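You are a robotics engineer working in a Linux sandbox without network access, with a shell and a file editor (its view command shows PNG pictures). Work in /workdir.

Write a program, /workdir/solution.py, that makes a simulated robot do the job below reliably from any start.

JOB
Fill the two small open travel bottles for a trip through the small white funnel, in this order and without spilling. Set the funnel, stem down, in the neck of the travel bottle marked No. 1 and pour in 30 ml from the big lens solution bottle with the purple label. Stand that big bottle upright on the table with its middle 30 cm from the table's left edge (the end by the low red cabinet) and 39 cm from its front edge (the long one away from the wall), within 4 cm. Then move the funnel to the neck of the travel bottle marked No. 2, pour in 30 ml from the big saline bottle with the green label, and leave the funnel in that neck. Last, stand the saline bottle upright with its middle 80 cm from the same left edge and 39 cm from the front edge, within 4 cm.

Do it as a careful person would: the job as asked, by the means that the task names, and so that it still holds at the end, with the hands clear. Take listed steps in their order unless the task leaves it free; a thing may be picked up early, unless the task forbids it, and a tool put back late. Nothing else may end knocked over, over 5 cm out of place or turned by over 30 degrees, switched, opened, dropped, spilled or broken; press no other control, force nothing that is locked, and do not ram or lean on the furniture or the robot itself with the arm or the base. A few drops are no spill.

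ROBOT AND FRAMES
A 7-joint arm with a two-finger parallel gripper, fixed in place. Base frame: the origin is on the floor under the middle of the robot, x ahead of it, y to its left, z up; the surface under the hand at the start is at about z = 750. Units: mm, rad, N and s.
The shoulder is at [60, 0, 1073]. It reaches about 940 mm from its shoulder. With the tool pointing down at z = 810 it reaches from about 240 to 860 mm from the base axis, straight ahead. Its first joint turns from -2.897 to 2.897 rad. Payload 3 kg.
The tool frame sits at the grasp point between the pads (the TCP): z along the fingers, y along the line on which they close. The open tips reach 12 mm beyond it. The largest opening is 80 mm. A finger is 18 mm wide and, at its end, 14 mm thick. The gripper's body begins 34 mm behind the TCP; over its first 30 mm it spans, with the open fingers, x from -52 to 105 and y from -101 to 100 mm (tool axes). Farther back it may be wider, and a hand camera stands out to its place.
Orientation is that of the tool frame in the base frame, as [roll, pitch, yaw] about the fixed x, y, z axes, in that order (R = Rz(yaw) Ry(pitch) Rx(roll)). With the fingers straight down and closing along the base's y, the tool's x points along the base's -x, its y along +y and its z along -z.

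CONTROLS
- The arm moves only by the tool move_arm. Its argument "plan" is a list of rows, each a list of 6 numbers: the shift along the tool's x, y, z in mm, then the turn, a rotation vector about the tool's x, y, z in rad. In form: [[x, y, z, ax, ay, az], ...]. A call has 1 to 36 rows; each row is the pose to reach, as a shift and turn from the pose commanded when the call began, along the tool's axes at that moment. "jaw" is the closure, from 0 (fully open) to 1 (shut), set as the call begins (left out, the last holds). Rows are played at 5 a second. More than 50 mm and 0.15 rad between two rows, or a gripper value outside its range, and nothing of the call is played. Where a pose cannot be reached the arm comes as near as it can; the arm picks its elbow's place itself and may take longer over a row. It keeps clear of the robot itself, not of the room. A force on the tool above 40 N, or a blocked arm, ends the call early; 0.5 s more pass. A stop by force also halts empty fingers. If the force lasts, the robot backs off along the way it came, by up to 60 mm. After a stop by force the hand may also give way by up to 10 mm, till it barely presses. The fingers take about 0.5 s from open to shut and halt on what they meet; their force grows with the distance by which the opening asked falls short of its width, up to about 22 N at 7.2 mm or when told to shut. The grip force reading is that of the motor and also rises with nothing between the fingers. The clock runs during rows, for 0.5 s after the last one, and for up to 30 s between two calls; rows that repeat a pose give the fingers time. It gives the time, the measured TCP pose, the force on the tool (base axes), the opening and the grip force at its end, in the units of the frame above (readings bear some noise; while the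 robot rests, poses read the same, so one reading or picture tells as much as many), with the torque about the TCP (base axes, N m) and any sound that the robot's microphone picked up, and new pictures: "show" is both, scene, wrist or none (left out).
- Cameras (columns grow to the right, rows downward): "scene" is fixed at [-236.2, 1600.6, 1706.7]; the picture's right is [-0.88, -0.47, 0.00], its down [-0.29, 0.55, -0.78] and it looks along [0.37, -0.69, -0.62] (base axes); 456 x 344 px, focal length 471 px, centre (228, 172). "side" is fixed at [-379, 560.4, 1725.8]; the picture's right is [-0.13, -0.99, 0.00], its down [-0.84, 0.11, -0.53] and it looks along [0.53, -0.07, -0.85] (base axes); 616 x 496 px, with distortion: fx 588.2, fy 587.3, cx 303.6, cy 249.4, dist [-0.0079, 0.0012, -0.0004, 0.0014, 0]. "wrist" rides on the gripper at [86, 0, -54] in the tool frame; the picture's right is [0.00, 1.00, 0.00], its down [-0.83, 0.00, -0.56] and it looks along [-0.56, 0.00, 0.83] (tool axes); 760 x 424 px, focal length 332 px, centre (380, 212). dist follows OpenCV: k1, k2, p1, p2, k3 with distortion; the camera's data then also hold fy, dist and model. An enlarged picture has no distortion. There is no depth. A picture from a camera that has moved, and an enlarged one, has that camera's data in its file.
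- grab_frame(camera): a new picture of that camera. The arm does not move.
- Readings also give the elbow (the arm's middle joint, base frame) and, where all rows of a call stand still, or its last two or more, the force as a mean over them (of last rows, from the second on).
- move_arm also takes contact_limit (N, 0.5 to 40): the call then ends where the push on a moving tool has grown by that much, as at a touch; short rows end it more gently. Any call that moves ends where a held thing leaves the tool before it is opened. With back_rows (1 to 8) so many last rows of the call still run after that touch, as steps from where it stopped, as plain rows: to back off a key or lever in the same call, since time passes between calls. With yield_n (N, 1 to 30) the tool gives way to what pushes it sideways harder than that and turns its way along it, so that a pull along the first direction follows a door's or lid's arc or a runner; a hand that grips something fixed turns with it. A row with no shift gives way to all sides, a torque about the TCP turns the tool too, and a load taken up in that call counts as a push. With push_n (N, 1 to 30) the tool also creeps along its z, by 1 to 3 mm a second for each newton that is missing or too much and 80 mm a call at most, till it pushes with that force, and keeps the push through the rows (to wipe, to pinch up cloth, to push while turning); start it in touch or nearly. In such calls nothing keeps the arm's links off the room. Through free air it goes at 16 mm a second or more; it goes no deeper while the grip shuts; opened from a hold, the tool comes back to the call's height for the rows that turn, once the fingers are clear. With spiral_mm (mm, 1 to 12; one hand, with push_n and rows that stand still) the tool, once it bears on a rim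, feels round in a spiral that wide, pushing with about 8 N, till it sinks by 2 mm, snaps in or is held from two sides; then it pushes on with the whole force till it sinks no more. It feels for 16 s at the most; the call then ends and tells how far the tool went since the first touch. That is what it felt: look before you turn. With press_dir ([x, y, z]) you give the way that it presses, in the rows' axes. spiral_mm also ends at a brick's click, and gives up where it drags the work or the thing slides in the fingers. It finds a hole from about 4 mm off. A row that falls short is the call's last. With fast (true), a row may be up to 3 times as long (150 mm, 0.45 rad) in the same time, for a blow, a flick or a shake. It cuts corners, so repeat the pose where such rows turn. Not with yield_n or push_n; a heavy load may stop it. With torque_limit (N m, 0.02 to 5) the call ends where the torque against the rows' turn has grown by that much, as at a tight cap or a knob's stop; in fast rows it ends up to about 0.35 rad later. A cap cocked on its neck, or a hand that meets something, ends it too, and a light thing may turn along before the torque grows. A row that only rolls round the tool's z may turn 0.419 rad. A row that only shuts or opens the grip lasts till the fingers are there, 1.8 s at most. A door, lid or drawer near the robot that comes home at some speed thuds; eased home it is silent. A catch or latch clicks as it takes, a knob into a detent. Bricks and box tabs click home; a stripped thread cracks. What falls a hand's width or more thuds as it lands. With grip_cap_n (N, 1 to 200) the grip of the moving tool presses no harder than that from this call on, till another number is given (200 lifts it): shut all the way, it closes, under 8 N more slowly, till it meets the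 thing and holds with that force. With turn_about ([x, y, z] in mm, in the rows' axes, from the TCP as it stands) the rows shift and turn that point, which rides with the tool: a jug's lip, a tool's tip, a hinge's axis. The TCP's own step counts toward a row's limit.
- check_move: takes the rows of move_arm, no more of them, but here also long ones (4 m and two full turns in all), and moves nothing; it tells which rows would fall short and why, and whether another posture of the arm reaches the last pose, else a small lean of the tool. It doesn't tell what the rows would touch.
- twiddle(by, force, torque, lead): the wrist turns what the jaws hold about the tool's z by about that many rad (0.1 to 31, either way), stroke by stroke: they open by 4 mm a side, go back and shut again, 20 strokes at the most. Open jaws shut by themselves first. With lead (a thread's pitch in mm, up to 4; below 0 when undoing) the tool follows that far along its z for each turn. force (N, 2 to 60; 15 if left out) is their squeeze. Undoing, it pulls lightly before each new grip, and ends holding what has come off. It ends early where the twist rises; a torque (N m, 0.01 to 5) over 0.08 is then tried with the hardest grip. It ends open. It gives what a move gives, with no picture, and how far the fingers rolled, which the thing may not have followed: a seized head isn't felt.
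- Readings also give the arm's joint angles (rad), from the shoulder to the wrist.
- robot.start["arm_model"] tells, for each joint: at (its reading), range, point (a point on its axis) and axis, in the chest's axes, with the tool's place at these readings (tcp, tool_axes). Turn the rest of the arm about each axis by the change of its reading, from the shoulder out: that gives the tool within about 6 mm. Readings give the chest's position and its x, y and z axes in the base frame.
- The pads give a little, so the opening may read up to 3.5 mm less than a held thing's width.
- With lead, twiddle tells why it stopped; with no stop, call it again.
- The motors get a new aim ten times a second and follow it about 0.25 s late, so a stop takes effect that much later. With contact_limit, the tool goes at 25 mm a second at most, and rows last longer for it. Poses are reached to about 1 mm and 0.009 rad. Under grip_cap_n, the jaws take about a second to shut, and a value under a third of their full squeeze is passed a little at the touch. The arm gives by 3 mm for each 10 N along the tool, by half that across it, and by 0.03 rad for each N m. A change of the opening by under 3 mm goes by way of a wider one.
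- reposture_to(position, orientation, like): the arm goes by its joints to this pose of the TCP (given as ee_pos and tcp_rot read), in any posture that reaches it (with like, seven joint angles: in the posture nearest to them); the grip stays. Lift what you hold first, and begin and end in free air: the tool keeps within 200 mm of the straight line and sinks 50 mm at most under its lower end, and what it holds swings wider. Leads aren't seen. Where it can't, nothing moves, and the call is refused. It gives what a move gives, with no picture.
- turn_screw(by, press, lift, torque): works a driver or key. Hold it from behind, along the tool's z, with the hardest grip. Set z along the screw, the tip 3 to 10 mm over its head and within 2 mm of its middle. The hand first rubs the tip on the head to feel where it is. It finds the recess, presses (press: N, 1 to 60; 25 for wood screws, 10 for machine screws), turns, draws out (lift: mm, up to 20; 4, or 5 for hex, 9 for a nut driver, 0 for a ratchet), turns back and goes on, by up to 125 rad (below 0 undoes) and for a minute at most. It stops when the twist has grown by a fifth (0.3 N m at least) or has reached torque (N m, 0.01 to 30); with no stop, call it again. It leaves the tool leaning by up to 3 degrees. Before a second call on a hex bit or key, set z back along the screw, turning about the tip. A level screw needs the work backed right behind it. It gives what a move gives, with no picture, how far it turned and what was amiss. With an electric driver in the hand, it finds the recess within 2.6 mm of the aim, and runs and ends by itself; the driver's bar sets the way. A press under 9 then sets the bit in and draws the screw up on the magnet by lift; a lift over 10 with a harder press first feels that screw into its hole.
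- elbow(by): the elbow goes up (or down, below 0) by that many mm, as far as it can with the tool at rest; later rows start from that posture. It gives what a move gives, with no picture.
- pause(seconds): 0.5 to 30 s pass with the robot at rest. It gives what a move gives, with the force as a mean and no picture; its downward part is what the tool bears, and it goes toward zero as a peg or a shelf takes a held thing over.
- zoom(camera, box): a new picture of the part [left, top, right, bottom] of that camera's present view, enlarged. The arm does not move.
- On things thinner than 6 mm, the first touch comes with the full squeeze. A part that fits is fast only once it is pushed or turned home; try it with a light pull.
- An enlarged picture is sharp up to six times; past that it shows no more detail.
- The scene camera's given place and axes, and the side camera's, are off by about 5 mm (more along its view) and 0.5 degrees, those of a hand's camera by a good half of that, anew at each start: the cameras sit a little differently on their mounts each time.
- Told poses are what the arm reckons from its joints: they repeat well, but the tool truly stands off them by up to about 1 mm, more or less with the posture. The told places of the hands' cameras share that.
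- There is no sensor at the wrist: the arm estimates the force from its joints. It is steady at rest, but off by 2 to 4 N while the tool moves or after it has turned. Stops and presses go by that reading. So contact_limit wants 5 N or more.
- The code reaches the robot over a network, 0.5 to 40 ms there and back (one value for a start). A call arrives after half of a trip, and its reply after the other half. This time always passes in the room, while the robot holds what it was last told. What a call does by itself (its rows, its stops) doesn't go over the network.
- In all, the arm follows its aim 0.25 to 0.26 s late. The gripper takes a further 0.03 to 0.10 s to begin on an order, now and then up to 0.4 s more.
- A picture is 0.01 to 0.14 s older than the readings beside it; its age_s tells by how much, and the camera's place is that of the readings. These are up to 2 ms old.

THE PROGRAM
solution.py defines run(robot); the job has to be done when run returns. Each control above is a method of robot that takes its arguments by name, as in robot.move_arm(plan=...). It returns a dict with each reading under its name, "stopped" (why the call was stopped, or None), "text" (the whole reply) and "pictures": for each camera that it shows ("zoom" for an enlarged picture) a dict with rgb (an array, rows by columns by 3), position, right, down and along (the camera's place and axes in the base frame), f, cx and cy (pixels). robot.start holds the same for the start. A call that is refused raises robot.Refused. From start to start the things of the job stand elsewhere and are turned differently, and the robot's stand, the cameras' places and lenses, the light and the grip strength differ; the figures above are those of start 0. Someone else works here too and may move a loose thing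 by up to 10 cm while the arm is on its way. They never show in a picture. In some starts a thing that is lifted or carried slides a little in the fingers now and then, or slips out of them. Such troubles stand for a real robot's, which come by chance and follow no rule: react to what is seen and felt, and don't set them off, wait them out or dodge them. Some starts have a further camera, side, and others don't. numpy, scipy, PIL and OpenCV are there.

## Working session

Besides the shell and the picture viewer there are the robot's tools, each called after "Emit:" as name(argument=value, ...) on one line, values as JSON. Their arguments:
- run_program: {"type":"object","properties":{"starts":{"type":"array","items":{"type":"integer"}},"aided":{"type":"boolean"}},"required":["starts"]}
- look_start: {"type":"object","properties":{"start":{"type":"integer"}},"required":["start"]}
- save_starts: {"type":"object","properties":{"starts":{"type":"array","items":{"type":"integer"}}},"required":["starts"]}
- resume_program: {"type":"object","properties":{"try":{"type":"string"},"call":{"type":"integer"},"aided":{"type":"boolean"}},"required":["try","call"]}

Start 0 reads:
time_s: 0.0
ee_pos: [314.6, 463.3, 1094.8]
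tcp_rot: [3.14, 0.0, 3.14]
force: [0.0, 0.0, 0.0]
torque: [0.0, 0.0, 0.0]
finger_gap: 80.0
grasp_force: 0.0
joint angles: [1.033, -0.075, 0.035, 2.096, 0.003, 1.119, 1.068]
elbow: [88.0, 52.1, 1394.1]
chest position: [-0.0, -0.0, 1072.8]
chest axes: [[1.0, 0.0, 0.0], [0.0, 1.0, 0.0], [0.0, 0.0, 1.0]]
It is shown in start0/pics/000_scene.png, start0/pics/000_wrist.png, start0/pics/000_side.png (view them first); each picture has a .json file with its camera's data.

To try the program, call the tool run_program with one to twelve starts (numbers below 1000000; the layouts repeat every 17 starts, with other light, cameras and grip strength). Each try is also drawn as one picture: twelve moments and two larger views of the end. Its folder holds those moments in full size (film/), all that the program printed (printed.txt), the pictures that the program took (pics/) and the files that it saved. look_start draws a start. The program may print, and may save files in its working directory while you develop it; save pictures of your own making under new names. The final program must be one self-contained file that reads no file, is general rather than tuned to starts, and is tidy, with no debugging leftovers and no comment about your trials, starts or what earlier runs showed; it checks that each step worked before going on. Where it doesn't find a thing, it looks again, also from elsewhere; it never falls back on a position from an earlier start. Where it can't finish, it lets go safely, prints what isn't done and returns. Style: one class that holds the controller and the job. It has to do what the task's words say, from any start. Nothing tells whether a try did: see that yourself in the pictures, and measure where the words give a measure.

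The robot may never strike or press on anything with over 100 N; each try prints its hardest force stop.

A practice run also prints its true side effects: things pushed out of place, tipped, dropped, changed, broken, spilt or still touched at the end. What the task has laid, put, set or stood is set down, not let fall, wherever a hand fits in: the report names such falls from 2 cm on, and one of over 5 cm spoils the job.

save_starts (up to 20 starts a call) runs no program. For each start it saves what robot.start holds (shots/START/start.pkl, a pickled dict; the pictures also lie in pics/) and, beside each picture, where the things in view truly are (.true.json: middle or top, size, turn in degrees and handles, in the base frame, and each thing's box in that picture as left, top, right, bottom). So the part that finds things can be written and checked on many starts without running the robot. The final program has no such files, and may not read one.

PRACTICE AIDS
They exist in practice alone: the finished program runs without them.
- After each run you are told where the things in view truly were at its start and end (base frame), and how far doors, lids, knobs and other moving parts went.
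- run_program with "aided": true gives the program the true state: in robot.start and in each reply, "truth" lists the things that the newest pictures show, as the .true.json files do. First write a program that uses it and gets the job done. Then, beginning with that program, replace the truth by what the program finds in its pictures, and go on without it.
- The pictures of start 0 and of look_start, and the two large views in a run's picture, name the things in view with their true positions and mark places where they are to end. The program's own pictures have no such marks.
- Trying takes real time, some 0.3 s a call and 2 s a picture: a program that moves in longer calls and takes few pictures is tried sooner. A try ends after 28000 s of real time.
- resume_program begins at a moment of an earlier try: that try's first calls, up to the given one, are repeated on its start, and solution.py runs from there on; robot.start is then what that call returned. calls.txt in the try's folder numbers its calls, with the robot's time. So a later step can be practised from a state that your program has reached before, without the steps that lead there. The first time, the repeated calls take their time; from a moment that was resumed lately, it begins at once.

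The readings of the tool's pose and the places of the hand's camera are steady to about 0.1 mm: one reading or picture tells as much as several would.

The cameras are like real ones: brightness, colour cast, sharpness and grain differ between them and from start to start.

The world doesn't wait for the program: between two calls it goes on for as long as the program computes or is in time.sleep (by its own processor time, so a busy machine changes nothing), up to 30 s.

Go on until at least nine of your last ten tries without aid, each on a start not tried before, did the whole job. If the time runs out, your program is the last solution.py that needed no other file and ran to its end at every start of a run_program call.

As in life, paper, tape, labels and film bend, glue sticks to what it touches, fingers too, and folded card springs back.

```bash
cd /workdir; ls -laR . | head -50; cat start0/pics/*.json; nproc; free -g; python3 -c "import numpy, scipy, cv2, PIL; print(numpy.__version__, scipy.__version__, cv2.__version__, PIL.__version__)"; python3 --version
```

```text
.:
total 16
drwxr-xr-x  4 agent agent 4096 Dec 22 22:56 .
drwxr-xr-x 22 root  root  4096 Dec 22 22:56 ..
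drwxr-xr-x  2 agent agent 4096 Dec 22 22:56 pics
drwxr-xr-x  3 agent agent 4096 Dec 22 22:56 start0

./pics:
total 8
drwxr-xr-x 2 agent agent 4096 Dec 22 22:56 .
drwxr-xr-x 4 agent agent 4096 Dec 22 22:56 ..

./start0:
total 12
drwxr-xr-x 3 agent agent 4096 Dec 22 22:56 .
drwxr-xr-x 4 agent agent 4096 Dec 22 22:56 ..
drwxr-xr-x 2 agent agent 4096 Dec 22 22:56 pics

./start0/pics:
total 1124
drwxr-xr-x 2 agent agent   4096 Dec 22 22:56 .
drwxr-xr-x 3 agent agent   4096 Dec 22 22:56 ..
-rw-r--r-- 1 agent agent    198 Jan  1  1970 000_scene.json
-rw-r--r-- 1 agent agent 236985 Jan  1  1970 000_scene.png
-rw-r--r-- 1 agent agent    276 Jan  1  1970 000_side.json
-rw-r--r-- 1 agent agent 383560 Jan  1  1970 000_side.png
-rw-r--r-- 1 agent agent    194 Jan  1  1970 000_wrist.json
-rw-r--r-- 1 agent agent 506550 Jan  1  1970 000_wrist.png
{"position": [-236.2, 1600.6, 1706.7], "right": [-0.884, -0.4675, 0.0], "down": [-0.2902, 0.5487, -0.7841], "along": [0.3666, -0.6931, -0.6207], "f": 471.1, "cx": 228.0, "cy": 172.0, "age_s": 0.051}{"position": [-379.0, 560.4, 1725.8], "right": [-0.1276, -0.9918, 0.0], "down": [-0.8409, 0.1082, -0.5303], "along": [0.526, -0.0677, -0.8478], "f": 588.2, "cx": 303.6, "cy": 249.4, "fy": 587.3, "dist": [-0.0079, 0.0012, -0.0004, 0.0014, 0], "model": "radial", "age_s": 0.053}{"position": [228.1, 463.6, 1148.7], "right": [-0.0004, 1.0, 0.0022], "down": [0.8266, -0.0008, 0.5628], "along": [0.5628, 0.0021, -0.8266], "f": 331.6, "cx": 380.0, "cy": 212.0, "age_s": 0.034}2
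               total        used        free      shared  buff/cache   available
Mem:               3           0           3           0           0           3
Swap:              0           0           0
2.3.5 1.16.1 4.12.0 12.3.0
Python 3.13.15
```

View /workdir/start0/pics/000_scene.png

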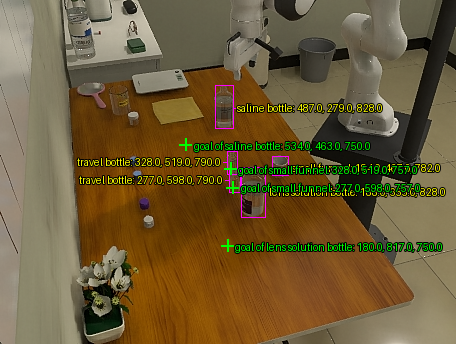

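View /workdir/start0/pics/000_wrist.png

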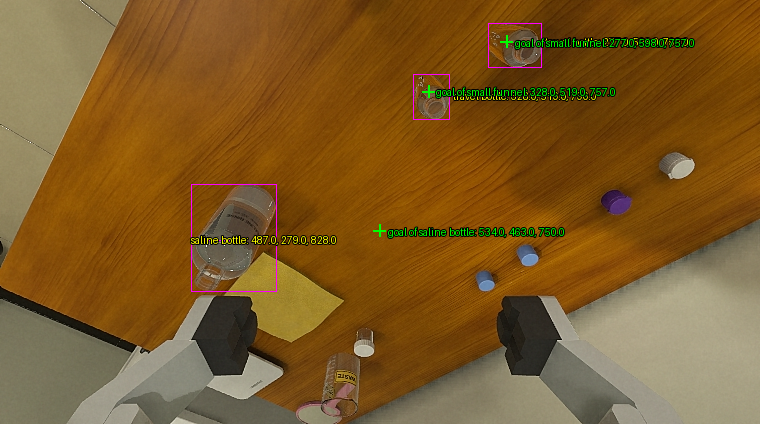

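View /workdir/start0/pics/000_side.png

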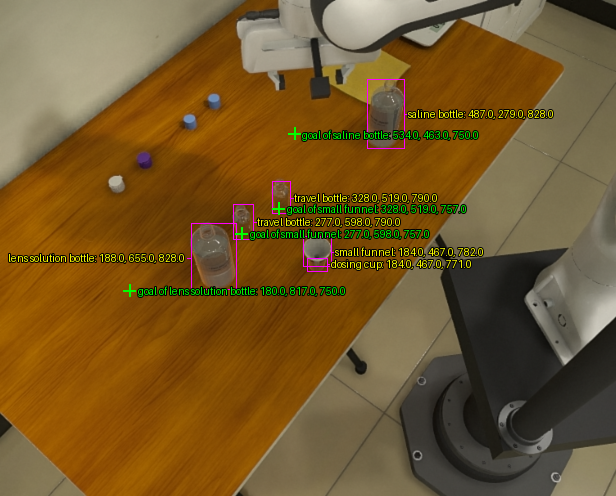

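Emit:
save_starts(starts=[0,1,2,3,4,5,6,7,8,9,10,11,12,13,14,15,16])

```text
shots/0: start.pkl, pics/000_scene.true.json, pics/000_wrist.true.json, pics/000_side.true.json
shots/1: start.pkl, pics/000_scene.true.json, pics/000_wrist.true.json, pics/000_side.true.json
shots/2: start.pkl, pics/000_scene.true.json, pics/000_wrist.true.json, pics/000_side.true.json
shots/3: start.pkl, pics/000_scene.true.json, pics/000_wrist.true.json, pics/000_side.true.json
shots/4: start.pkl, pics/000_scene.true.json, pics/000_wrist.true.json, pics/000_side.true.json
shots/5: start.pkl, pics/000_scene.true.json, pics/000_wrist.true.json, pics/000_side.true.json
shots/6: start.pkl, pics/000_scene.true.json, pics/000_wrist.true.json, pics/000_side.true.json
shots/7: start.pkl, pics/000_scene.true.json, pics/000_wrist.true.json, pics/000_side.true.json
shots/8: start.pkl, pics/000_scene.true.json, pics/000_wrist.true.json, pics/000_side.true.json
shots/9: start.pkl, pics/000_scene.true.json, pics/000_wrist.true.json, pics/000_side.true.json
shots/10: start.pkl, pics/000_scene.true.json, pics/000_wrist.true.json, pics/000_side.true.json
shots/11: start.pkl, pics/000_scene.true.json, pics/000_wrist.true.json, pics/000_side.true.json
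shots/12: start.pkl, pics/000_scene.true.json, pics/000_wrist.true.json, pics/000_side.true.json
shots/13: start.pkl, pics/000_scene.true.json, pics/000_wrist.true.json, pics/000_side.true.json
shots/14: start.pkl, pics/000_scene.true.json, pics/000_wrist.true.json, pics/000_side.true.json
shots/15: start.pkl, pics/000_scene.true.json, pics/000_wrist.true.json, pics/000_side.true.json
shots/16: start.pkl, pics/000_scene.true.json, pics/000_wrist.true.json, pics/000_side.true.json
```

```bash
cd /workdir; ls -R shots | head -40; cat shots/0/pics/*.true.json
```

```text
shots:
0
1
10
11
12
13
14
15
16
2
3
4
5
6
7
8
9

shots/0:
pics
start.pkl

shots/0/pics:
000_scene.json
000_scene.png
000_scene.true.json
000_side.json
000_side.png
000_side.true.json
000_wrist.json
000_wrist.png
000_wrist.true.json

shots/1:
pics
start.pkl

shots/1/pics:
000_scene.json
{"time_s": 0.0, "things": [{"name": "small funnel", "centre": [184.0, 467.0, 782.0], "size": [51.0, 51.0, 56.0], "yaw": -45.0, "tilt": 0, "foot_top_z": [754.0, 810.0], "box": [272, 156, 288, 175]}, {"name": "travel bottle", "centre": [277.0, 598.0, 790.0], "size": [34.0, 34.0, 80.0], "yaw": 99.0, "tilt": 0, "foot_top_z": [750.0, 829.0], "box": [229, 168, 240, 192]}, {"name": "lens solution bottle", "centre": [188.0, 655.0, 828.0], "size": [67.0, 67.0, 157.0], "yaw": 118.0, "tilt": 0, "foot_top_z": [750.0, 907.0], "box": [241, 167, 265, 217]}, {"name": "table", "top": [343.0, 739.0, 750.0], "size": [860.0, 380.0], "yaw": -45.0}, {"name": "travel bottle", "centre": [328.0, 519.0, 790.0], "size": [34.0, 34.0, 80.0], "yaw": 16.0, "tilt": 0, "foot_top_z": [750.0, 829.0], "box": [227, 151, 237, 174]}, {"name": "saline bottle", "centre": [487.0, 279.0, 828.0], "size": [67.0, 67.0, 157.0], "yaw": 48.0, "tilt": 0, "foot_top_z": [750.0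, 907.0], "box": [215, 85, 233, 128]}, {"name": "dosing cup", "centre": [184.0, 467.0, 771.0], "size": [41.0, 41.0, 42.0], "yaw": -45.0, "tilt": 0, "foot_top_z": [750.0, 792.0]}]}{"time_s": 0.0, "things": [{"name": "small funnel", "centre": [184.0, 467.0, 782.0], "size": [51.0, 51.0, 56.0], "yaw": -45.0, "tilt": 0, "foot_top_z": [754.0, 810.0], "box": [303, 236, 331, 266]}, {"name": "travel bottle", "centre": [277.0, 598.0, 790.0], "size": [34.0, 34.0, 80.0], "yaw": 99.0, "tilt": 0, "foot_top_z": [750.0, 829.0], "box": [233, 204, 253, 239]}, {"name": "lens solution bottle", "centre": [188.0, 655.0, 828.0], "size": [67.0, 67.0, 157.0], "yaw": 118.0, "tilt": 0, "foot_top_z": [750.0, 907.0], "box": [191, 223, 236, 289]}, {"name": "table", "top": [343.0, 739.0, 750.0], "size": [860.0, 380.0], "yaw": -45.0}, {"name": "travel bottle", "centre": [328.0, 519.0, 790.0], "size": [34.0, 34.0, 80.0], "yaw": 16.0, "tilt": 0, "foot_top_z": [750.0, 829.0], "box": [272, 181, 290, 213]}, {"name": "saline bottle", "centre": [487.0, 279.0, 828.0], "size": [67.0, 67.0, 157.0], "yaw": 48.0, "tilt": 0, "foot_top_z": [750.0, 907.0], "box": [367, 79, 404, 148]}, {"name": "dosing cup", "centre": [184.0, 467.0, 771.0], "size": [41.0, 41.0, 42.0], "yaw": -45.0, "tilt": 0, "foot_top_z": [750.0, 792.0], "box": [307, 258, 327, 271]}]}{"time_s": 0.0, "things": [{"name": "small funnel", "centre": [184.0, 467.0, 782.0], "size": [51.0, 51.0, 56.0], "yaw": -45.0, "tilt": 0, "foot_top_z": [754.0, 810.0]}, {"name": "travel bottle", "centre": [277.0, 598.0, 790.0], "size": [34.0, 34.0, 80.0], "yaw": 99.0, "tilt": 0, "foot_top_z": [750.0, 829.0], "box": [488, 23, 541, 67]}, {"name": "lens solution bottle", "centre": [188.0, 655.0, 828.0], "size": [67.0, 67.0, 157.0], "yaw": 118.0, "tilt": 0, "foot_top_z": [750.0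, 907.0]}, {"name": "table", "top": [343.0, 739.0, 750.0], "size": [860.0, 380.0], "yaw": -45.0}, {"name": "travel bottle", "centre": [328.0, 519.0, 790.0], "size": [34.0, 34.0, 80.0], "yaw": 16.0, "tilt": 0, "foot_top_z": [750.0, 829.0], "box": [413, 74, 449, 119]}, {"name": "saline bottle", "centre": [487.0, 279.0, 828.0], "size": [67.0, 67.0, 157.0], "yaw": 48.0, "tilt": 0, "foot_top_z": [750.0, 907.0], "box": [191, 184, 276, 291]}, {"name": "dosing cup", "centre": [184.0, 467.0, 771.0], "size": [41.0, 41.0, 42.0], "yaw": -45.0, "tilt": 0, "foot_top_z": [750.0, 792.0]}]}
```

```bash
cd /workdir; cat > /tmp/a.py <<'E'
import pickle, json, numpy as np
for s in range(17):
    st=pickle.load(open(f'shots/{s}/start.pkl','rb'))
    if s==0:
        for k,v in st.items():
            if k!='pictures': print(k, v)
        for c,p in st['pictures'].items():
            print(c,{k:(v if k!='rgb' else v.shape) for k,v in p.items()})
    t=json.load(open(f'shots/{s}/pics/000_scene.true.json'))
    print('---',s, st['ee_pos'], st['tcp_rot'], st['chest position'] if 'chest position' in st else '')
    for c,p in st['pictures'].items(): print('   ',c,p['rgb'].shape,p['position'],p['along'],p['f'],p.get('dist'))
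    for th in sorted(t['things'],key=lambda a:a['name']):
        print('   ',th['name'],th.get('centre',th.get('top')),th['size'],th['yaw'],th.get('foot_top_z'))
E
python3 /tmp/a.py
```

```text
stopped None
text time_s: 0.0
ee_pos: [314.6, 463.3, 1094.8]
tcp_rot: [3.14, 0.0, 3.14]
force: [0.0, 0.0, 0.0]
torque: [0.0, 0.0, 0.0]
finger_gap: 80.0
grasp_force: 0.0
joint angles: [1.033, -0.075, 0.035, 2.096, 0.003, 1.119, 1.068]
elbow: [88.0, 52.1, 1394.1]
chest position: [-0.0, -0.0, 1072.8]
chest axes: [[1.0, 0.0, 0.0], [0.0, 1.0, 0.0], [0.0, 0.0, 1.0]]
time_s 0.0
ee_pos [314.6, 463.3, 1094.8]
tcp_rot [3.14, 0.0, 3.14]
force [0.0, 0.0, 0.0]
torque [0.0, 0.0, 0.0]
finger_gap 80.0
grasp_force 0.0
joint angles [1.033, -0.075, 0.035, 2.096, 0.003, 1.119, 1.068]
elbow [88.0, 52.1, 1394.1]
chest position [-0.0, -0.0, 1072.8]
chest axes [[1.0, 0.0, 0.0], [0.0, 1.0, 0.0], [0.0, 0.0, 1.0]]
arm_model {'at': [1.03289, -0.07522, 0.03473, 2.09579, 0.00279, 1.11928, 1.06727], 'range': [[-2.86234, 2.86234], [-1.72788, 1.72788], [-2.86234, 2.86234], [0.10472, 3.03687], [-2.86234, 2.86234], [-0.57596, 3.12414], [-3.64774, 2.07694]], 'point': [[60.0, 0.0, 0.0], [60.0, 0.0, 0.0], [47.8, -20.4, 315.1], [87.5, 51.7, 321.3], [271.8, 385.9, 228.6], [271.8, 385.9, 228.6], [314.5, 463.1, 121.8]], 'axis': [[0.0, 0.0, 1.0], [-0.8587, 0.5124, 0.0], [-0.0385, -0.0645, 0.9972], [-0.8759, 0.4824, -0.0026], [0.4354, 0.7883, -0.4348], [-0.8753, 0.4835, 0.0], [0.0008, 0.0014, -1.0]], 'slides': [False, False, False, False, False, False, False], 'tcp': [314.6, 463.2, 21.8], 'tool_axes': [[-1.0, 0.0012, -0.0008], [0.0012, 1.0, 0.0014], [0.0008, 0.0014, -1.0]]}
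scene {'position': array([-236.2, 1600.6, 1706.7]), 'right': array([-0.884 , -0.4675,  0.    ]), 'down': array([-0.2902,  0.5487, -0.7841]), 'along': array([ 0.3666, -0.6931, -0.6207]), 'f': 471.1, 'cx': 228.0, 'cy': 172.0, 'age_s': 0.051, 'rgb': (344, 456, 3)}
wrist {'position': array([ 228.1,  463.6, 1148.7]), 'right': array([-4.0e-04,  1.0e+00,  2.2e-03]), 'down': array([ 8.266e-01, -8.000e-04,  5.628e-01]), 'along': array([ 0.5628,  0.0021, -0.8266]), 'f': 331.6, 'cx': 380.0, 'cy': 212.0, 'age_s': 0.034, 'rgb': (424, 760, 3)}
side {'position': array([-379. ,  560.4, 1725.8]), 'right': array([-0.1276, -0.9918,  0.    ]), 'down': array([-0.8409,  0.1082, -0.5303]), 'along': array([ 0.526 , -0.0677, -0.8478]), 'f': 588.2, 'cx': 303.6, 'cy': 249.4, 'fy': 587.3, 'dist': array([-0.0079,  0.0012, -0.0004,  0.0014,  0.    ]), 'model': 'radial', 'age_s': 0.053, 'rgb': (496, 616, 3)}
--- 0 [314.6, 463.3, 1094.8] [3.14, 0.0, 3.14] [-0.0, -0.0, 1072.8]
    scene (344, 456, 3) [-236.2 1600.6 1706.7] [ 0.3666 -0.6931 -0.6207] 471.1 None
    wrist (424, 760, 3) [ 228.1  463.6 1148.7] [ 0.5628  0.0021 -0.8266] 331.6 None
    side (496, 616, 3) [-379.   560.4 1725.8] [ 0.526  -0.0677 -0.8478] 588.2 [-0.0079  0.0012 -0.0004  0.0014  0.    ]
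    dosing cup [184.0, 467.0, 771.0] [41.0, 41.0, 42.0] -45.0 [750.0, 792.0]
    lens solution bottle [188.0, 655.0, 828.0] [67.0, 67.0, 157.0] 118.0 [750.0, 907.0]
    saline bottle [487.0, 279.0, 828.0] [67.0, 67.0, 157.0] 48.0 [750.0, 907.0]
    small funnel [184.0, 467.0, 782.0] [51.0, 51.0, 56.0] -45.0 [754.0, 810.0]
    table [343.0, 739.0, 750.0] [860.0, 380.0] -45.0 None
    travel bottle [277.0, 598.0, 790.0] [34.0, 34.0, 80.0] 99.0 [750.0, 829.0]
    travel bottle [328.0, 519.0, 790.0] [34.0, 34.0, 80.0] 16.0 [750.0, 829.0]
--- 1 [346.9, 335.1, 1135.4] [3.14, -0.001, -3.138] [-0.1, -0.1, 1073.0]
    scene (344, 456, 3) [-422.   988.3 1650. ] [ 0.5235 -0.4005 -0.752 ] 335.7 None
    wrist (424, 760, 3) [ 260.6  334.9 1189.6] [ 0.5603  0.0034 -0.8282] 331.6 None
    side (496, 616, 3) [ 903.6  201.6 1613.4] [-0.5817  0.2221 -0.7825] 469.1 [-0.0079  0.0012 -0.0004  0.0014  0.    ]
    lens solution bottle [104.0, 765.0, 828.0] [67.0, 67.0, 157.0] 132.0 [750.0, 907.0]
    saline bottle [490.0, 336.0, 828.0] [67.0, 67.0, 157.0] -127.0 [750.0, 907.0]
    small funnel [184.0, 467.0, 782.0] [51.0, 51.0, 56.0] -45.0 [754.0, 810.0]
    table [343.0, 739.0, 750.0] [860.0, 380.0] -45.0 None
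    travel bottle [281.0, 612.0, 790.0] [34.0, 34.0, 80.0] -79.0 [750.0, 829.0]
    travel bottle [418.0, 497.0, 790.0] [34.0, 34.0, 80.0] 115.0 [750.0, 829.0]
--- 2 [374.1, 330.5, 1111.9] [-3.141, 0.0, -3.141] [0.0, 0.0, 1073.1]
    scene (344, 456, 3) [-583.4  399.5 1531.1] [ 0.7812  0.097  -0.6167] 422.5 None
    wrist (424, 760, 3) [ 287.7  330.7 1166. ] [ 0.5626  0.0009 -0.8267] 331.6 None
    side (496, 616, 3) [-467.6 1043.1 1525. ] [ 0.5894 -0.4779 -0.6513] 517.2 [-0.0079  0.0012 -0.0004  0.0014  0.    ]
    dosing cup [219.0, 431.0, 771.0] [41.0, 41.0, 42.0] -45.0 [750.0, 792.0]
    lens solution bottle [213.0, 644.0, 828.0] [67.0, 67.0, 157.0] 39.0 [750.0, 907.0]
    saline bottle [492.0, 284.0, 828.0] [67.0, 67.0, 157.0] 83.0 [750.0, 907.0]
    small funnel [219.0, 431.0, 782.0] [51.0, 51.0, 56.0] -45.0 [754.0, 810.0]
    table [378.0, 704.0, 750.0] [860.0, 380.0] -45.0 None
    travel bottle [328.0, 508.0, 790.0] [34.0, 34.0, 80.0] 5.0 [750.0, 829.0]
    travel bottle [418.0, 443.0, 790.0] [34.0, 34.0, 80.0] 155.0 [750.0, 829.0]
--- 3 [349.8, 178.8, 1160.8] [-3.141, -0.002, 3.141] [-0.1, -0.0, 1073.1]
    scene (344, 456, 3) [-570.5  415.8 1611.8] [ 0.7402  0.1021 -0.6646] 421.6 None
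    wrist (424, 760, 3) [ 263.9  179.  1214.8] [ 5.609e-01  8.000e-04 -8.279e-01] 331.6 None
    side (496, 616, 3) [-1136.8   273.2  2082.4] [ 0.7472  0.1767 -0.6407] 669.0 [-0.0079  0.0012 -0.0004  0.0014  0.    ]
    lens solution bottle [88.0, 682.0, 828.0] [67.0, 67.0, 157.0] -45.0 [750.0, 907.0]
    saline bottle [395.0, 332.0, 828.0] [67.0, 67.0, 157.0] 54.0 [750.0, 907.0]
    small funnel [184.0, 467.0, 782.0] [51.0, 51.0, 56.0] -45.0 [754.0, 810.0]
    table [343.0, 739.0, 750.0] [860.0, 380.0] -45.0 None
    travel bottle [186.0, 630.0, 790.0] [34.0, 34.0, 80.0] 19.0 [750.0, 829.0]
    travel bottle [283.0, 528.0, 790.0] [34.0, 34.0, 80.0] 169.0 [750.0, 829.0]
--- 4 [470.7, 200.4, 1129.0] [-3.141, 0.0, 3.141] [-0.0, -0.0, 1072.9]
    scene (344, 456, 3) [ 626.6 -493.7 1630.3] [-0.1065  0.631  -0.7685] 350.5 None
    wrist (424, 760, 3) [ 384.9  200.7 1183.2] [ 0.5616 -0.0021 -0.8274] 331.6 None
    side (496, 616, 3) [ 678.1 -963.  2221.2] [-0.0896  0.6361 -0.7664] 669.0 [-0.0079  0.0012 -0.0004  0.0014  0.    ]
    lens solution bottle [533.0, 489.0, 828.0] [67.0, 67.0, 157.0] 121.0 [750.0, 907.0]
    saline bottle [475.0, 59.0, 828.0] [67.0, 67.0, 157.0] -17.0 [750.0, 907.0]
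    small funnel [410.0, 200.0, 782.0] [51.0, 51.0, 56.0] -90.0 [754.0, 810.0]
    table [715.0, 280.0, 750.0] [860.0, 380.0] -90.0 None
    travel bottle [550.0, 224.0, 790.0] [34.0, 34.0, 80.0] -90.0 [750.0, 829.0]
    travel bottle [547.0, 167.0, 790.0] [34.0, 34.0, 80.0] -165.0 [750.0, 829.0]
--- 5 [414.4, -128.1, 1071.7] [3.142, 0.0, 3.141] [0.1, 0.0, 1073.0]
    scene (344, 456, 3) [ 196.   930.9 1555.1] [ 0.229  -0.7028 -0.6735] 362.9 None
    wrist (424, 760, 3) [ 328.5 -127.9 1125.7] [ 5.627e-01 -6.000e-04 -8.266e-01] 331.6 None
    side (496, 616, 3) [ 113.4 -927.6 2261.7] [ 0.2742  0.5833 -0.7646] 669.0 [-0.0079  0.0012 -0.0004  0.0014  0.    ]
    dosing cup [410.0, 100.0, 771.0] [41.0, 41.0, 42.0] -90.0 [750.0, 792.0]
    lens solution bottle [563.0, 342.0, 828.0] [67.0, 67.0, 157.0] 113.0 [750.0, 907.0]
    saline bottle [542.0, -150.0, 828.0] [67.0, 67.0, 157.0] -64.0 [750.0, 907.0]
    small funnel [410.0, 100.0, 782.0] [51.0, 51.0, 56.0] -90.0 [754.0, 810.0]
    table [715.0, 180.0, 750.0] [860.0, 380.0] -90.0 None
    travel bottle [562.0, 87.0, 790.0] [34.0, 34.0, 80.0] 84.0 [750.0, 829.0]
    travel bottle [570.0, 12.0, 790.0] [34.0, 34.0, 80.0] -59.0 [750.0, 829.0]
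--- 6 [382.4, 139.5, 1162.0] [-3.141, 0.0, 3.141] [-0.0, -0.0, 1073.0]
    scene (344, 456, 3) [-364.6  596.6 1722. ] [ 0.5727 -0.1289 -0.8095] 337.1 None
    wrist (424, 760, 3) [ 296.4  140.  1216. ] [ 5.621e-01 -4.000e-04 -8.271e-01] 331.6 None
    side (496, 616, 3) [ 710.8   24.  1721.9] [-0.3155  0.4519 -0.8344] 493.4 [-0.0079  0.0012 -0.0004  0.0014  0.    ]
    lens solution bottle [177.0, 639.0, 828.0] [67.0, 67.0, 157.0] -126.0 [750.0, 907.0]
    saline bottle [588.0, 197.0, 828.0] [67.0, 67.0, 157.0] 64.0 [750.0, 907.0]
    small funnel [219.0, 431.0, 782.0] [51.0, 51.0, 56.0] -45.0 [754.0, 810.0]
    table [378.0, 704.0, 750.0] [860.0, 380.0] -45.0 None
    travel bottle [354.0, 480.0, 790.0] [34.0, 34.0, 80.0] 123.0 [750.0, 829.0]
    travel bottle [467.0, 363.0, 790.0] [34.0, 34.0, 80.0] 30.0 [750.0, 829.0]
--- 7 [434.0, 111.0, 1152.6] [3.142, 0.0, -3.141] [-0.1, 0.1, 1072.9]
    scene (344, 456, 3) [-477.2 1019.5 1528.8] [ 0.6102 -0.455  -0.6486] 310.3 None
    wrist (424, 760, 3) [ 347.3  110.7 1206.4] [ 5.638e-01  5.000e-04 -8.260e-01] 331.6 None
    side (496, 616, 3) [-596.6  376.9 1493.4] [ 0.7997  0.1545 -0.5802] 515.2 [-0.0079  0.0012 -0.0004  0.0014  0.    ]
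    lens solution bottle [214.0, 602.0, 828.0] [67.0, 67.0, 157.0] 114.0 [750.0, 907.0]
    saline bottle [448.0, 312.0, 828.0] [67.0, 67.0, 157.0] 155.0 [750.0, 907.0]
    small funnel [184.0, 467.0, 782.0] [51.0, 51.0, 56.0] -45.0 [754.0, 810.0]
    table [343.0, 739.0, 750.0] [860.0, 380.0] -45.0 None
    travel bottle [336.0, 523.0, 790.0] [34.0, 34.0, 80.0] -3.0 [750.0, 829.0]
    travel bottle [413.0, 431.0, 790.0] [34.0, 34.0, 80.0] 90.0 [750.0, 829.0]
--- 8 [354.1, 151.0, 1134.9] [3.141, 0.0, 3.141] [0.1, 0.1, 1073.0]
    scene (344, 456, 3) [-545.2  868.8 1554. ] [ 0.6768 -0.3335 -0.6563] 366.3 None
    wrist (424, 760, 3) [ 267.7  151.  1189. ] [ 5.609e-01  2.000e-04 -8.278e-01] 331.6 None
    side (496, 616, 3) [-586.2  542.4 2058.7] [ 0.5827 -0.0292 -0.8121] 669.0 [-0.0079  0.0012 -0.0004  0.0014  0.    ]
    lens solution bottle [221.0, 640.0, 828.0] [67.0, 67.0, 157.0] -67.0 [750.0, 907.0]
    saline bottle [455.0, 358.0, 828.0] [67.0, 67.0, 157.0] -168.0 [750.0, 907.0]
    small funnel [219.0, 431.0, 782.0] [51.0, 51.0, 56.0] -45.0 [754.0, 810.0]
    table [378.0, 704.0, 750.0] [860.0, 380.0] -45.0 None
    travel bottle [345.0, 557.0, 790.0] [34.0, 34.0, 80.0] -59.0 [750.0, 829.0]
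    travel bottle [420.0, 458.0, 790.0] [34.0, 34.0, 80.0] -50.0 [750.0, 829.0]
--- 9 [129.1, 432.5, 1072.1] [-3.142, 0.0, -3.141] [0.1, 0.0, 1072.9]
    scene (344, 456, 3) [ 611.7 -201.7 1475.6] [-0.2296  0.8028 -0.5503] 397.5 None
    wrist (424, 760, 3) [  42.5  432.7 1125.9] [ 0.5634 -0.0012 -0.8263] 331.6 None
    side (496, 616, 3) [ 909.3  -26.9 1983.4] [-0.4051  0.4141 -0.8151] 669.0 [-0.0079  0.0012 -0.0004  0.0014  0.    ]
    dosing cup [255.0, 467.0, 771.0] [41.0, 41.0, 42.0] -45.0 [750.0, 792.0]
    lens solution bottle [190.0, 762.0, 828.0] [67.0, 67.0, 157.0] 113.0 [750.0, 907.0]
    saline bottle [491.0, 427.0, 828.0] [67.0, 67.0, 157.0] -139.0 [750.0, 907.0]
    small funnel [255.0, 467.0, 782.0] [51.0, 51.0, 56.0] -45.0 [754.0, 810.0]
    table [414.0, 739.0, 750.0] [860.0, 380.0] -45.0 None
    travel bottle [279.0, 694.0, 790.0] [34.0, 34.0, 80.0] 33.0 [750.0, 829.0]
    travel bottle [416.0, 566.0, 790.0] [34.0, 34.0, 80.0] -142.0 [750.0, 829.0]
--- 10 [396.5, 279.2, 1118.4] [-3.141, 0.0, 3.142] [0.0, -0.1, 1073.0]
    scene (344, 456, 3) [-1239.    362.1  1938.1] [ 0.8107  0.1128 -0.5745] 472.6 None
    wrist (424, 760, 3) [ 310.5  278.6 1172.3] [ 5.625e-01 -8.000e-04 -8.268e-01] 331.6 None
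    side (496, 616, 3) [-642.3  465.8 1494.3] [ 0.8115  0.0942 -0.5768] 584.3 [-0.0079  0.0012 -0.0004  0.0014  0.    ]
    dosing cup [184.0, 467.0, 771.0] [41.0, 41.0, 42.0] -45.0 [750.0, 792.0]
    lens solution bottle [93.0, 687.0, 828.0] [67.0, 67.0, 157.0] -45.0 [750.0, 907.0]
    saline bottle [337.0, 404.0, 828.0] [67.0, 67.0, 157.0] 99.0 [750.0, 907.0]
    small funnel [184.0, 467.0, 782.0] [51.0, 51.0, 56.0] -45.0 [754.0, 810.0]
    table [343.0, 739.0, 750.0] [860.0, 380.0] -45.0 None
    travel bottle [189.0, 627.0, 790.0] [34.0, 34.0, 80.0] 59.0 [750.0, 829.0]
    travel bottle [295.0, 507.0, 790.0] [34.0, 34.0, 80.0] 78.0 [750.0, 829.0]
--- 11 [-215.4, 517.2, 1083.7] [3.14, -0.002, 3.141] [-0.0, 0.0, 1073.1]
    scene (344, 456, 3) [ 689.5    5.9 1619.5] [-0.3969  0.5636 -0.7244] 412.3 None
    wrist (424, 760, 3) [-301.6  517.2 1137.8] [ 5.614e-01  4.000e-04 -8.275e-01] 331.6 None
    side (496, 616, 3) [1092.4 -508.  2006.4] [-0.4586  0.62   -0.6366] 669.0 [-0.0079  0.0012 -0.0004  0.0014  0.    ]
    lens solution bottle [84.0, 800.0, 828.0] [67.0, 67.0, 157.0] 139.0 [750.0, 907.0]
    saline bottle [419.0, 388.0, 828.0] [67.0, 67.0, 157.0] -161.0 [750.0, 907.0]
    small funnel [184.0, 467.0, 782.0] [51.0, 51.0, 56.0] -45.0 [754.0, 810.0]
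    table [343.0, 739.0, 750.0] [860.0, 380.0] -45.0 None
    travel bottle [190.0, 687.0, 790.0] [34.0, 34.0, 80.0] -95.0 [750.0, 829.0]
    travel bottle [237.0, 610.0, 790.0] [34.0, 34.0, 80.0] 97.0 [750.0, 829.0]
--- 12 [276.2, 360.2, 1161.5] [-3.14, 0.0, -3.14] [-0.2, 0.1, 1073.1]
    scene (344, 456, 3) [ 379.9 -862.2 1879.1] [ 0.152   0.6891 -0.7085] 472.6 None
    wrist (424, 760, 3) [ 190.   360.3 1215.6] [ 0.5619  0.0016 -0.8272] 331.6 None
    side (496, 616, 3) [-161.5 -982.  2142.9] [ 0.4319  0.5819 -0.6891] 669.0 [-0.0079  0.0012 -0.0004  0.0014  0.    ]
    lens solution bottle [522.0, 276.0, 828.0] [67.0, 67.0, 157.0] 37.0 [750.0, 907.0]
    saline bottle [466.0, -149.0, 828.0] [67.0, 67.0, 157.0] -51.0 [750.0, 907.0]
    small funnel [410.0, 100.0, 782.0] [51.0, 51.0, 56.0] -90.0 [754.0, 810.0]
    table [715.0, 180.0, 750.0] [860.0, 380.0] -90.0 None
    travel bottle [532.0, 101.0, 790.0] [34.0, 34.0, 80.0] 18.0 [750.0, 829.0]
    travel bottle [529.0, 15.0, 790.0] [34.0, 34.0, 80.0] 61.0 [750.0, 829.0]
--- 13 [306.2, 406.1, 1122.6] [-3.141, 0.0, -3.142] [-0.0, -0.0, 1072.9]
    scene (344, 456, 3) [ 769.3 -657.7 1432.5] [-0.2571  0.7478 -0.6121] 329.5 None
    wrist (424, 760, 3) [ 220.3  406.4 1176.5] [ 5.637e-01  3.000e-04 -8.260e-01] 331.6 None
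    side (496, 616, 3) [ -26.9 -736.1 1768.7] [ 0.463   0.6373 -0.616 ] 669.0 [-0.0079  0.0012 -0.0004  0.0014  0.    ]
    dosing cup [410.0, 150.0, 771.0] [41.0, 41.0, 42.0] -90.0 [750.0, 792.0]
    lens solution bottle [563.0, 302.0, 828.0] [67.0, 67.0, 157.0] -17.0 [750.0, 907.0]
    saline bottle [511.0, -61.0, 828.0] [67.0, 67.0, 157.0] 108.0 [750.0, 907.0]
    small funnel [410.0, 150.0, 782.0] [51.0, 51.0, 56.0] -90.0 [754.0, 810.0]
    table [715.0, 230.0, 750.0] [860.0, 380.0] -90.0 None
    travel bottle [574.0, 102.0, 790.0] [34.0, 34.0, 80.0] 136.0 [750.0, 829.0]
    travel bottle [586.0, 40.0, 790.0] [34.0, 34.0, 80.0] -90.0 [750.0, 829.0]
--- 14 [367.8, 316.2, 1125.7] [3.14, -0.004, 3.14] [-0.0, -0.0, 1073.1]
    scene (344, 456, 3) [-208.9  697.4 1454.7] [ 0.6898 -0.4907 -0.5324] 472.6 None
    wrist (424, 760, 3) [ 282.1  316.5 1179.9] [ 5.610e-01 -6.000e-04 -8.278e-01] 331.6 None
    side (496, 616, 3) [-743.9 1069.3 1826.1] [ 0.6971 -0.4868 -0.5264] 669.0 [-0.0079  0.0012 -0.0004  0.0014  0.    ]
    dosing cup [410.0, 100.0, 771.0] [41.0, 41.0, 42.0] -90.0 [750.0, 792.0]
    lens solution bottle [491.0, 320.0, 828.0] [67.0, 67.0, 157.0] -90.0 [750.0, 907.0]
    saline bottle [466.0, -85.0, 828.0] [67.0, 67.0, 157.0] -5.0 [750.0, 907.0]
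    small funnel [410.0, 100.0, 782.0] [51.0, 51.0, 56.0] -90.0 [754.0, 810.0]
    table [715.0, 180.0, 750.0] [860.0, 380.0] -90.0 None
    travel bottle [530.0, 227.0, 790.0] [34.0, 34.0, 80.0] -160.0 [750.0, 829.0]
    travel bottle [517.0, 32.0, 790.0] [34.0, 34.0, 80.0] 32.0 [750.0, 829.0]
--- 15 [527.4, -116.0, 1169.8] [3.141, 0.0, -3.14] [0.1, -0.1, 1073.1]
    scene (344, 456, 3) [ 721.8  612.  1621.5] [-0.1983 -0.6679 -0.7173] 411.0 None
    wrist (424, 760, 3) [ 441.1 -115.8 1223.8] [ 0.564   0.001  -0.8258] 331.6 None
    side (496, 616, 3) [1328.4  987.4 2096.2] [-0.4337 -0.5989 -0.6732] 669.0 [-0.0079  0.0012 -0.0004  0.0014  0.    ]
    lens solution bottle [756.0, -26.0, 828.0] [67.0, 67.0, 157.0] 158.0 [750.0, 907.0]
    saline bottle [387.0, -347.0, 828.0] [67.0, 67.0, 157.0] -176.0 [750.0, 907.0]
    small funnel [431.0, -148.0, 782.0] [51.0, 51.0, 56.0] -135.0 [754.0, 810.0]
    table [704.0, -307.0, 750.0] [860.0, 380.0] -135.0 None
    travel bottle [672.0, -139.0, 790.0] [34.0, 34.0, 80.0] 150.0 [750.0, 829.0]
    travel bottle [516.0, -312.0, 790.0] [34.0, 34.0, 80.0] 69.0 [750.0, 829.0]
--- 16 [350.6, -216.5, 1082.2] [-3.141, 0.0, 3.14] [-0.1, 0.0, 1073.1]
    scene (344, 456, 3) [ 670.5  998.7 1587.9] [-0.1223 -0.6854 -0.7178] 312.0 None
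    wrist (424, 760, 3) [ 264.6 -215.9 1136.2] [ 5.626e-01 -5.000e-04 -8.268e-01] 331.6 None
    side (496, 616, 3) [ -89.6  647.  1610.6] [ 0.5555 -0.4401 -0.7055] 514.2 [-0.0079  0.0012 -0.0004  0.0014  0.    ]
    lens solution bottle [541.0, 361.0, 828.0] [67.0, 67.0, 157.0] 140.0 [750.0, 907.0]Traceback (most recent call last):
  File "/tmp/a.py", line 13, in <module>
    print('   ',th['name'],th.get('centre',th.get('top')),th['size'],th['yaw'],th.get('foot_top_z'))
                                                          ~~^^^^^^^^
KeyError: 'size'
```

```bash
cd /workdir; cat shots/16/pics/000_scene.true.json; echo; cat > /tmp/m.py <<'E'
from PIL import Image
import sys
for cam in ['scene','side','wrist']:
  for part,rng in enumerate([range(0,9),range(9,17)]):
    ims=[Image.open(f'shots/{s}/pics/000_{cam}.png') for s in rng]
    w,h=ims[0].size
    M=Image.new('RGB',(w*3,h*3))
    for i,im in enumerate(ims): M.paste(im,((i%3)*w,(i//3)*h))
    M.save(f'/tmp/{cam}{part}.png')
E
python3 /tmp/m.py
```

```text
{"time_s": 0.0, "things": [{"name": "small funnel", "centre": [410.0, 200.0, 782.0], "size": [51.0, 51.0, 56.0], "yaw": -90.0, "tilt": 0, "foot_top_z": [754.0, 810.0], "box": [248, 150, 262, 167]}, {"name": "travel bottle", "centre": [531.0, 172.0, 790.0], "size": [34.0, 34.0, 80.0], "yaw": -103.0, "tilt": 0, "foot_top_z": [750.0, 829.0], "box": [216, 149, 226, 168]}, {"name": "lens solution bottle", "centre": [541.0, 361.0, 828.0], "size": [67.0, 67.0, 157.0], "yaw": 140.0, "tilt": 0, "foot_top_z": [750.0, 907.0], "box": [217, 170, 239, 212]}, {"name": "table", "top": [715.0, 280.0, 750.0], "size": [860.0, 380.0], "yaw": -90.0}, {"name": "travel bottle", "centre": [531.0, 38.0, 790.0], "size": [34.0, 34.0, 80.0], "yaw": -83.0, "tilt": 0, "foot_top_z": [750.0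, 829.0]}, {"name": "saline bottle", "centre": [501.0, -143.0, 828.0], "size": [67.0, 67.0, 157.0], "yaw": 95.0, "tilt": 0, "foot_top_z": [750.0, 907.0], "box": [207, 84, 223, 120]}, {"name": "microfibre cloth", "centre": [643.0, -292.0, 753.0], "corners": [[727.0, -372.0, 753.0], [721.0, -206.0, 753.0], [554.0, -210.0, 753.0], [561.0, -376.0, 753.0]], "top_z": 755.0, "own_corners": [[554.0, -210.0, 753.0], [561.0, -376.0, 753.0], [727.0, -372.0, 753.0], [721.0, -206.0, 753.0]], "lies_open": 1.0, "box": [162, 89, 202, 113]}]}
```

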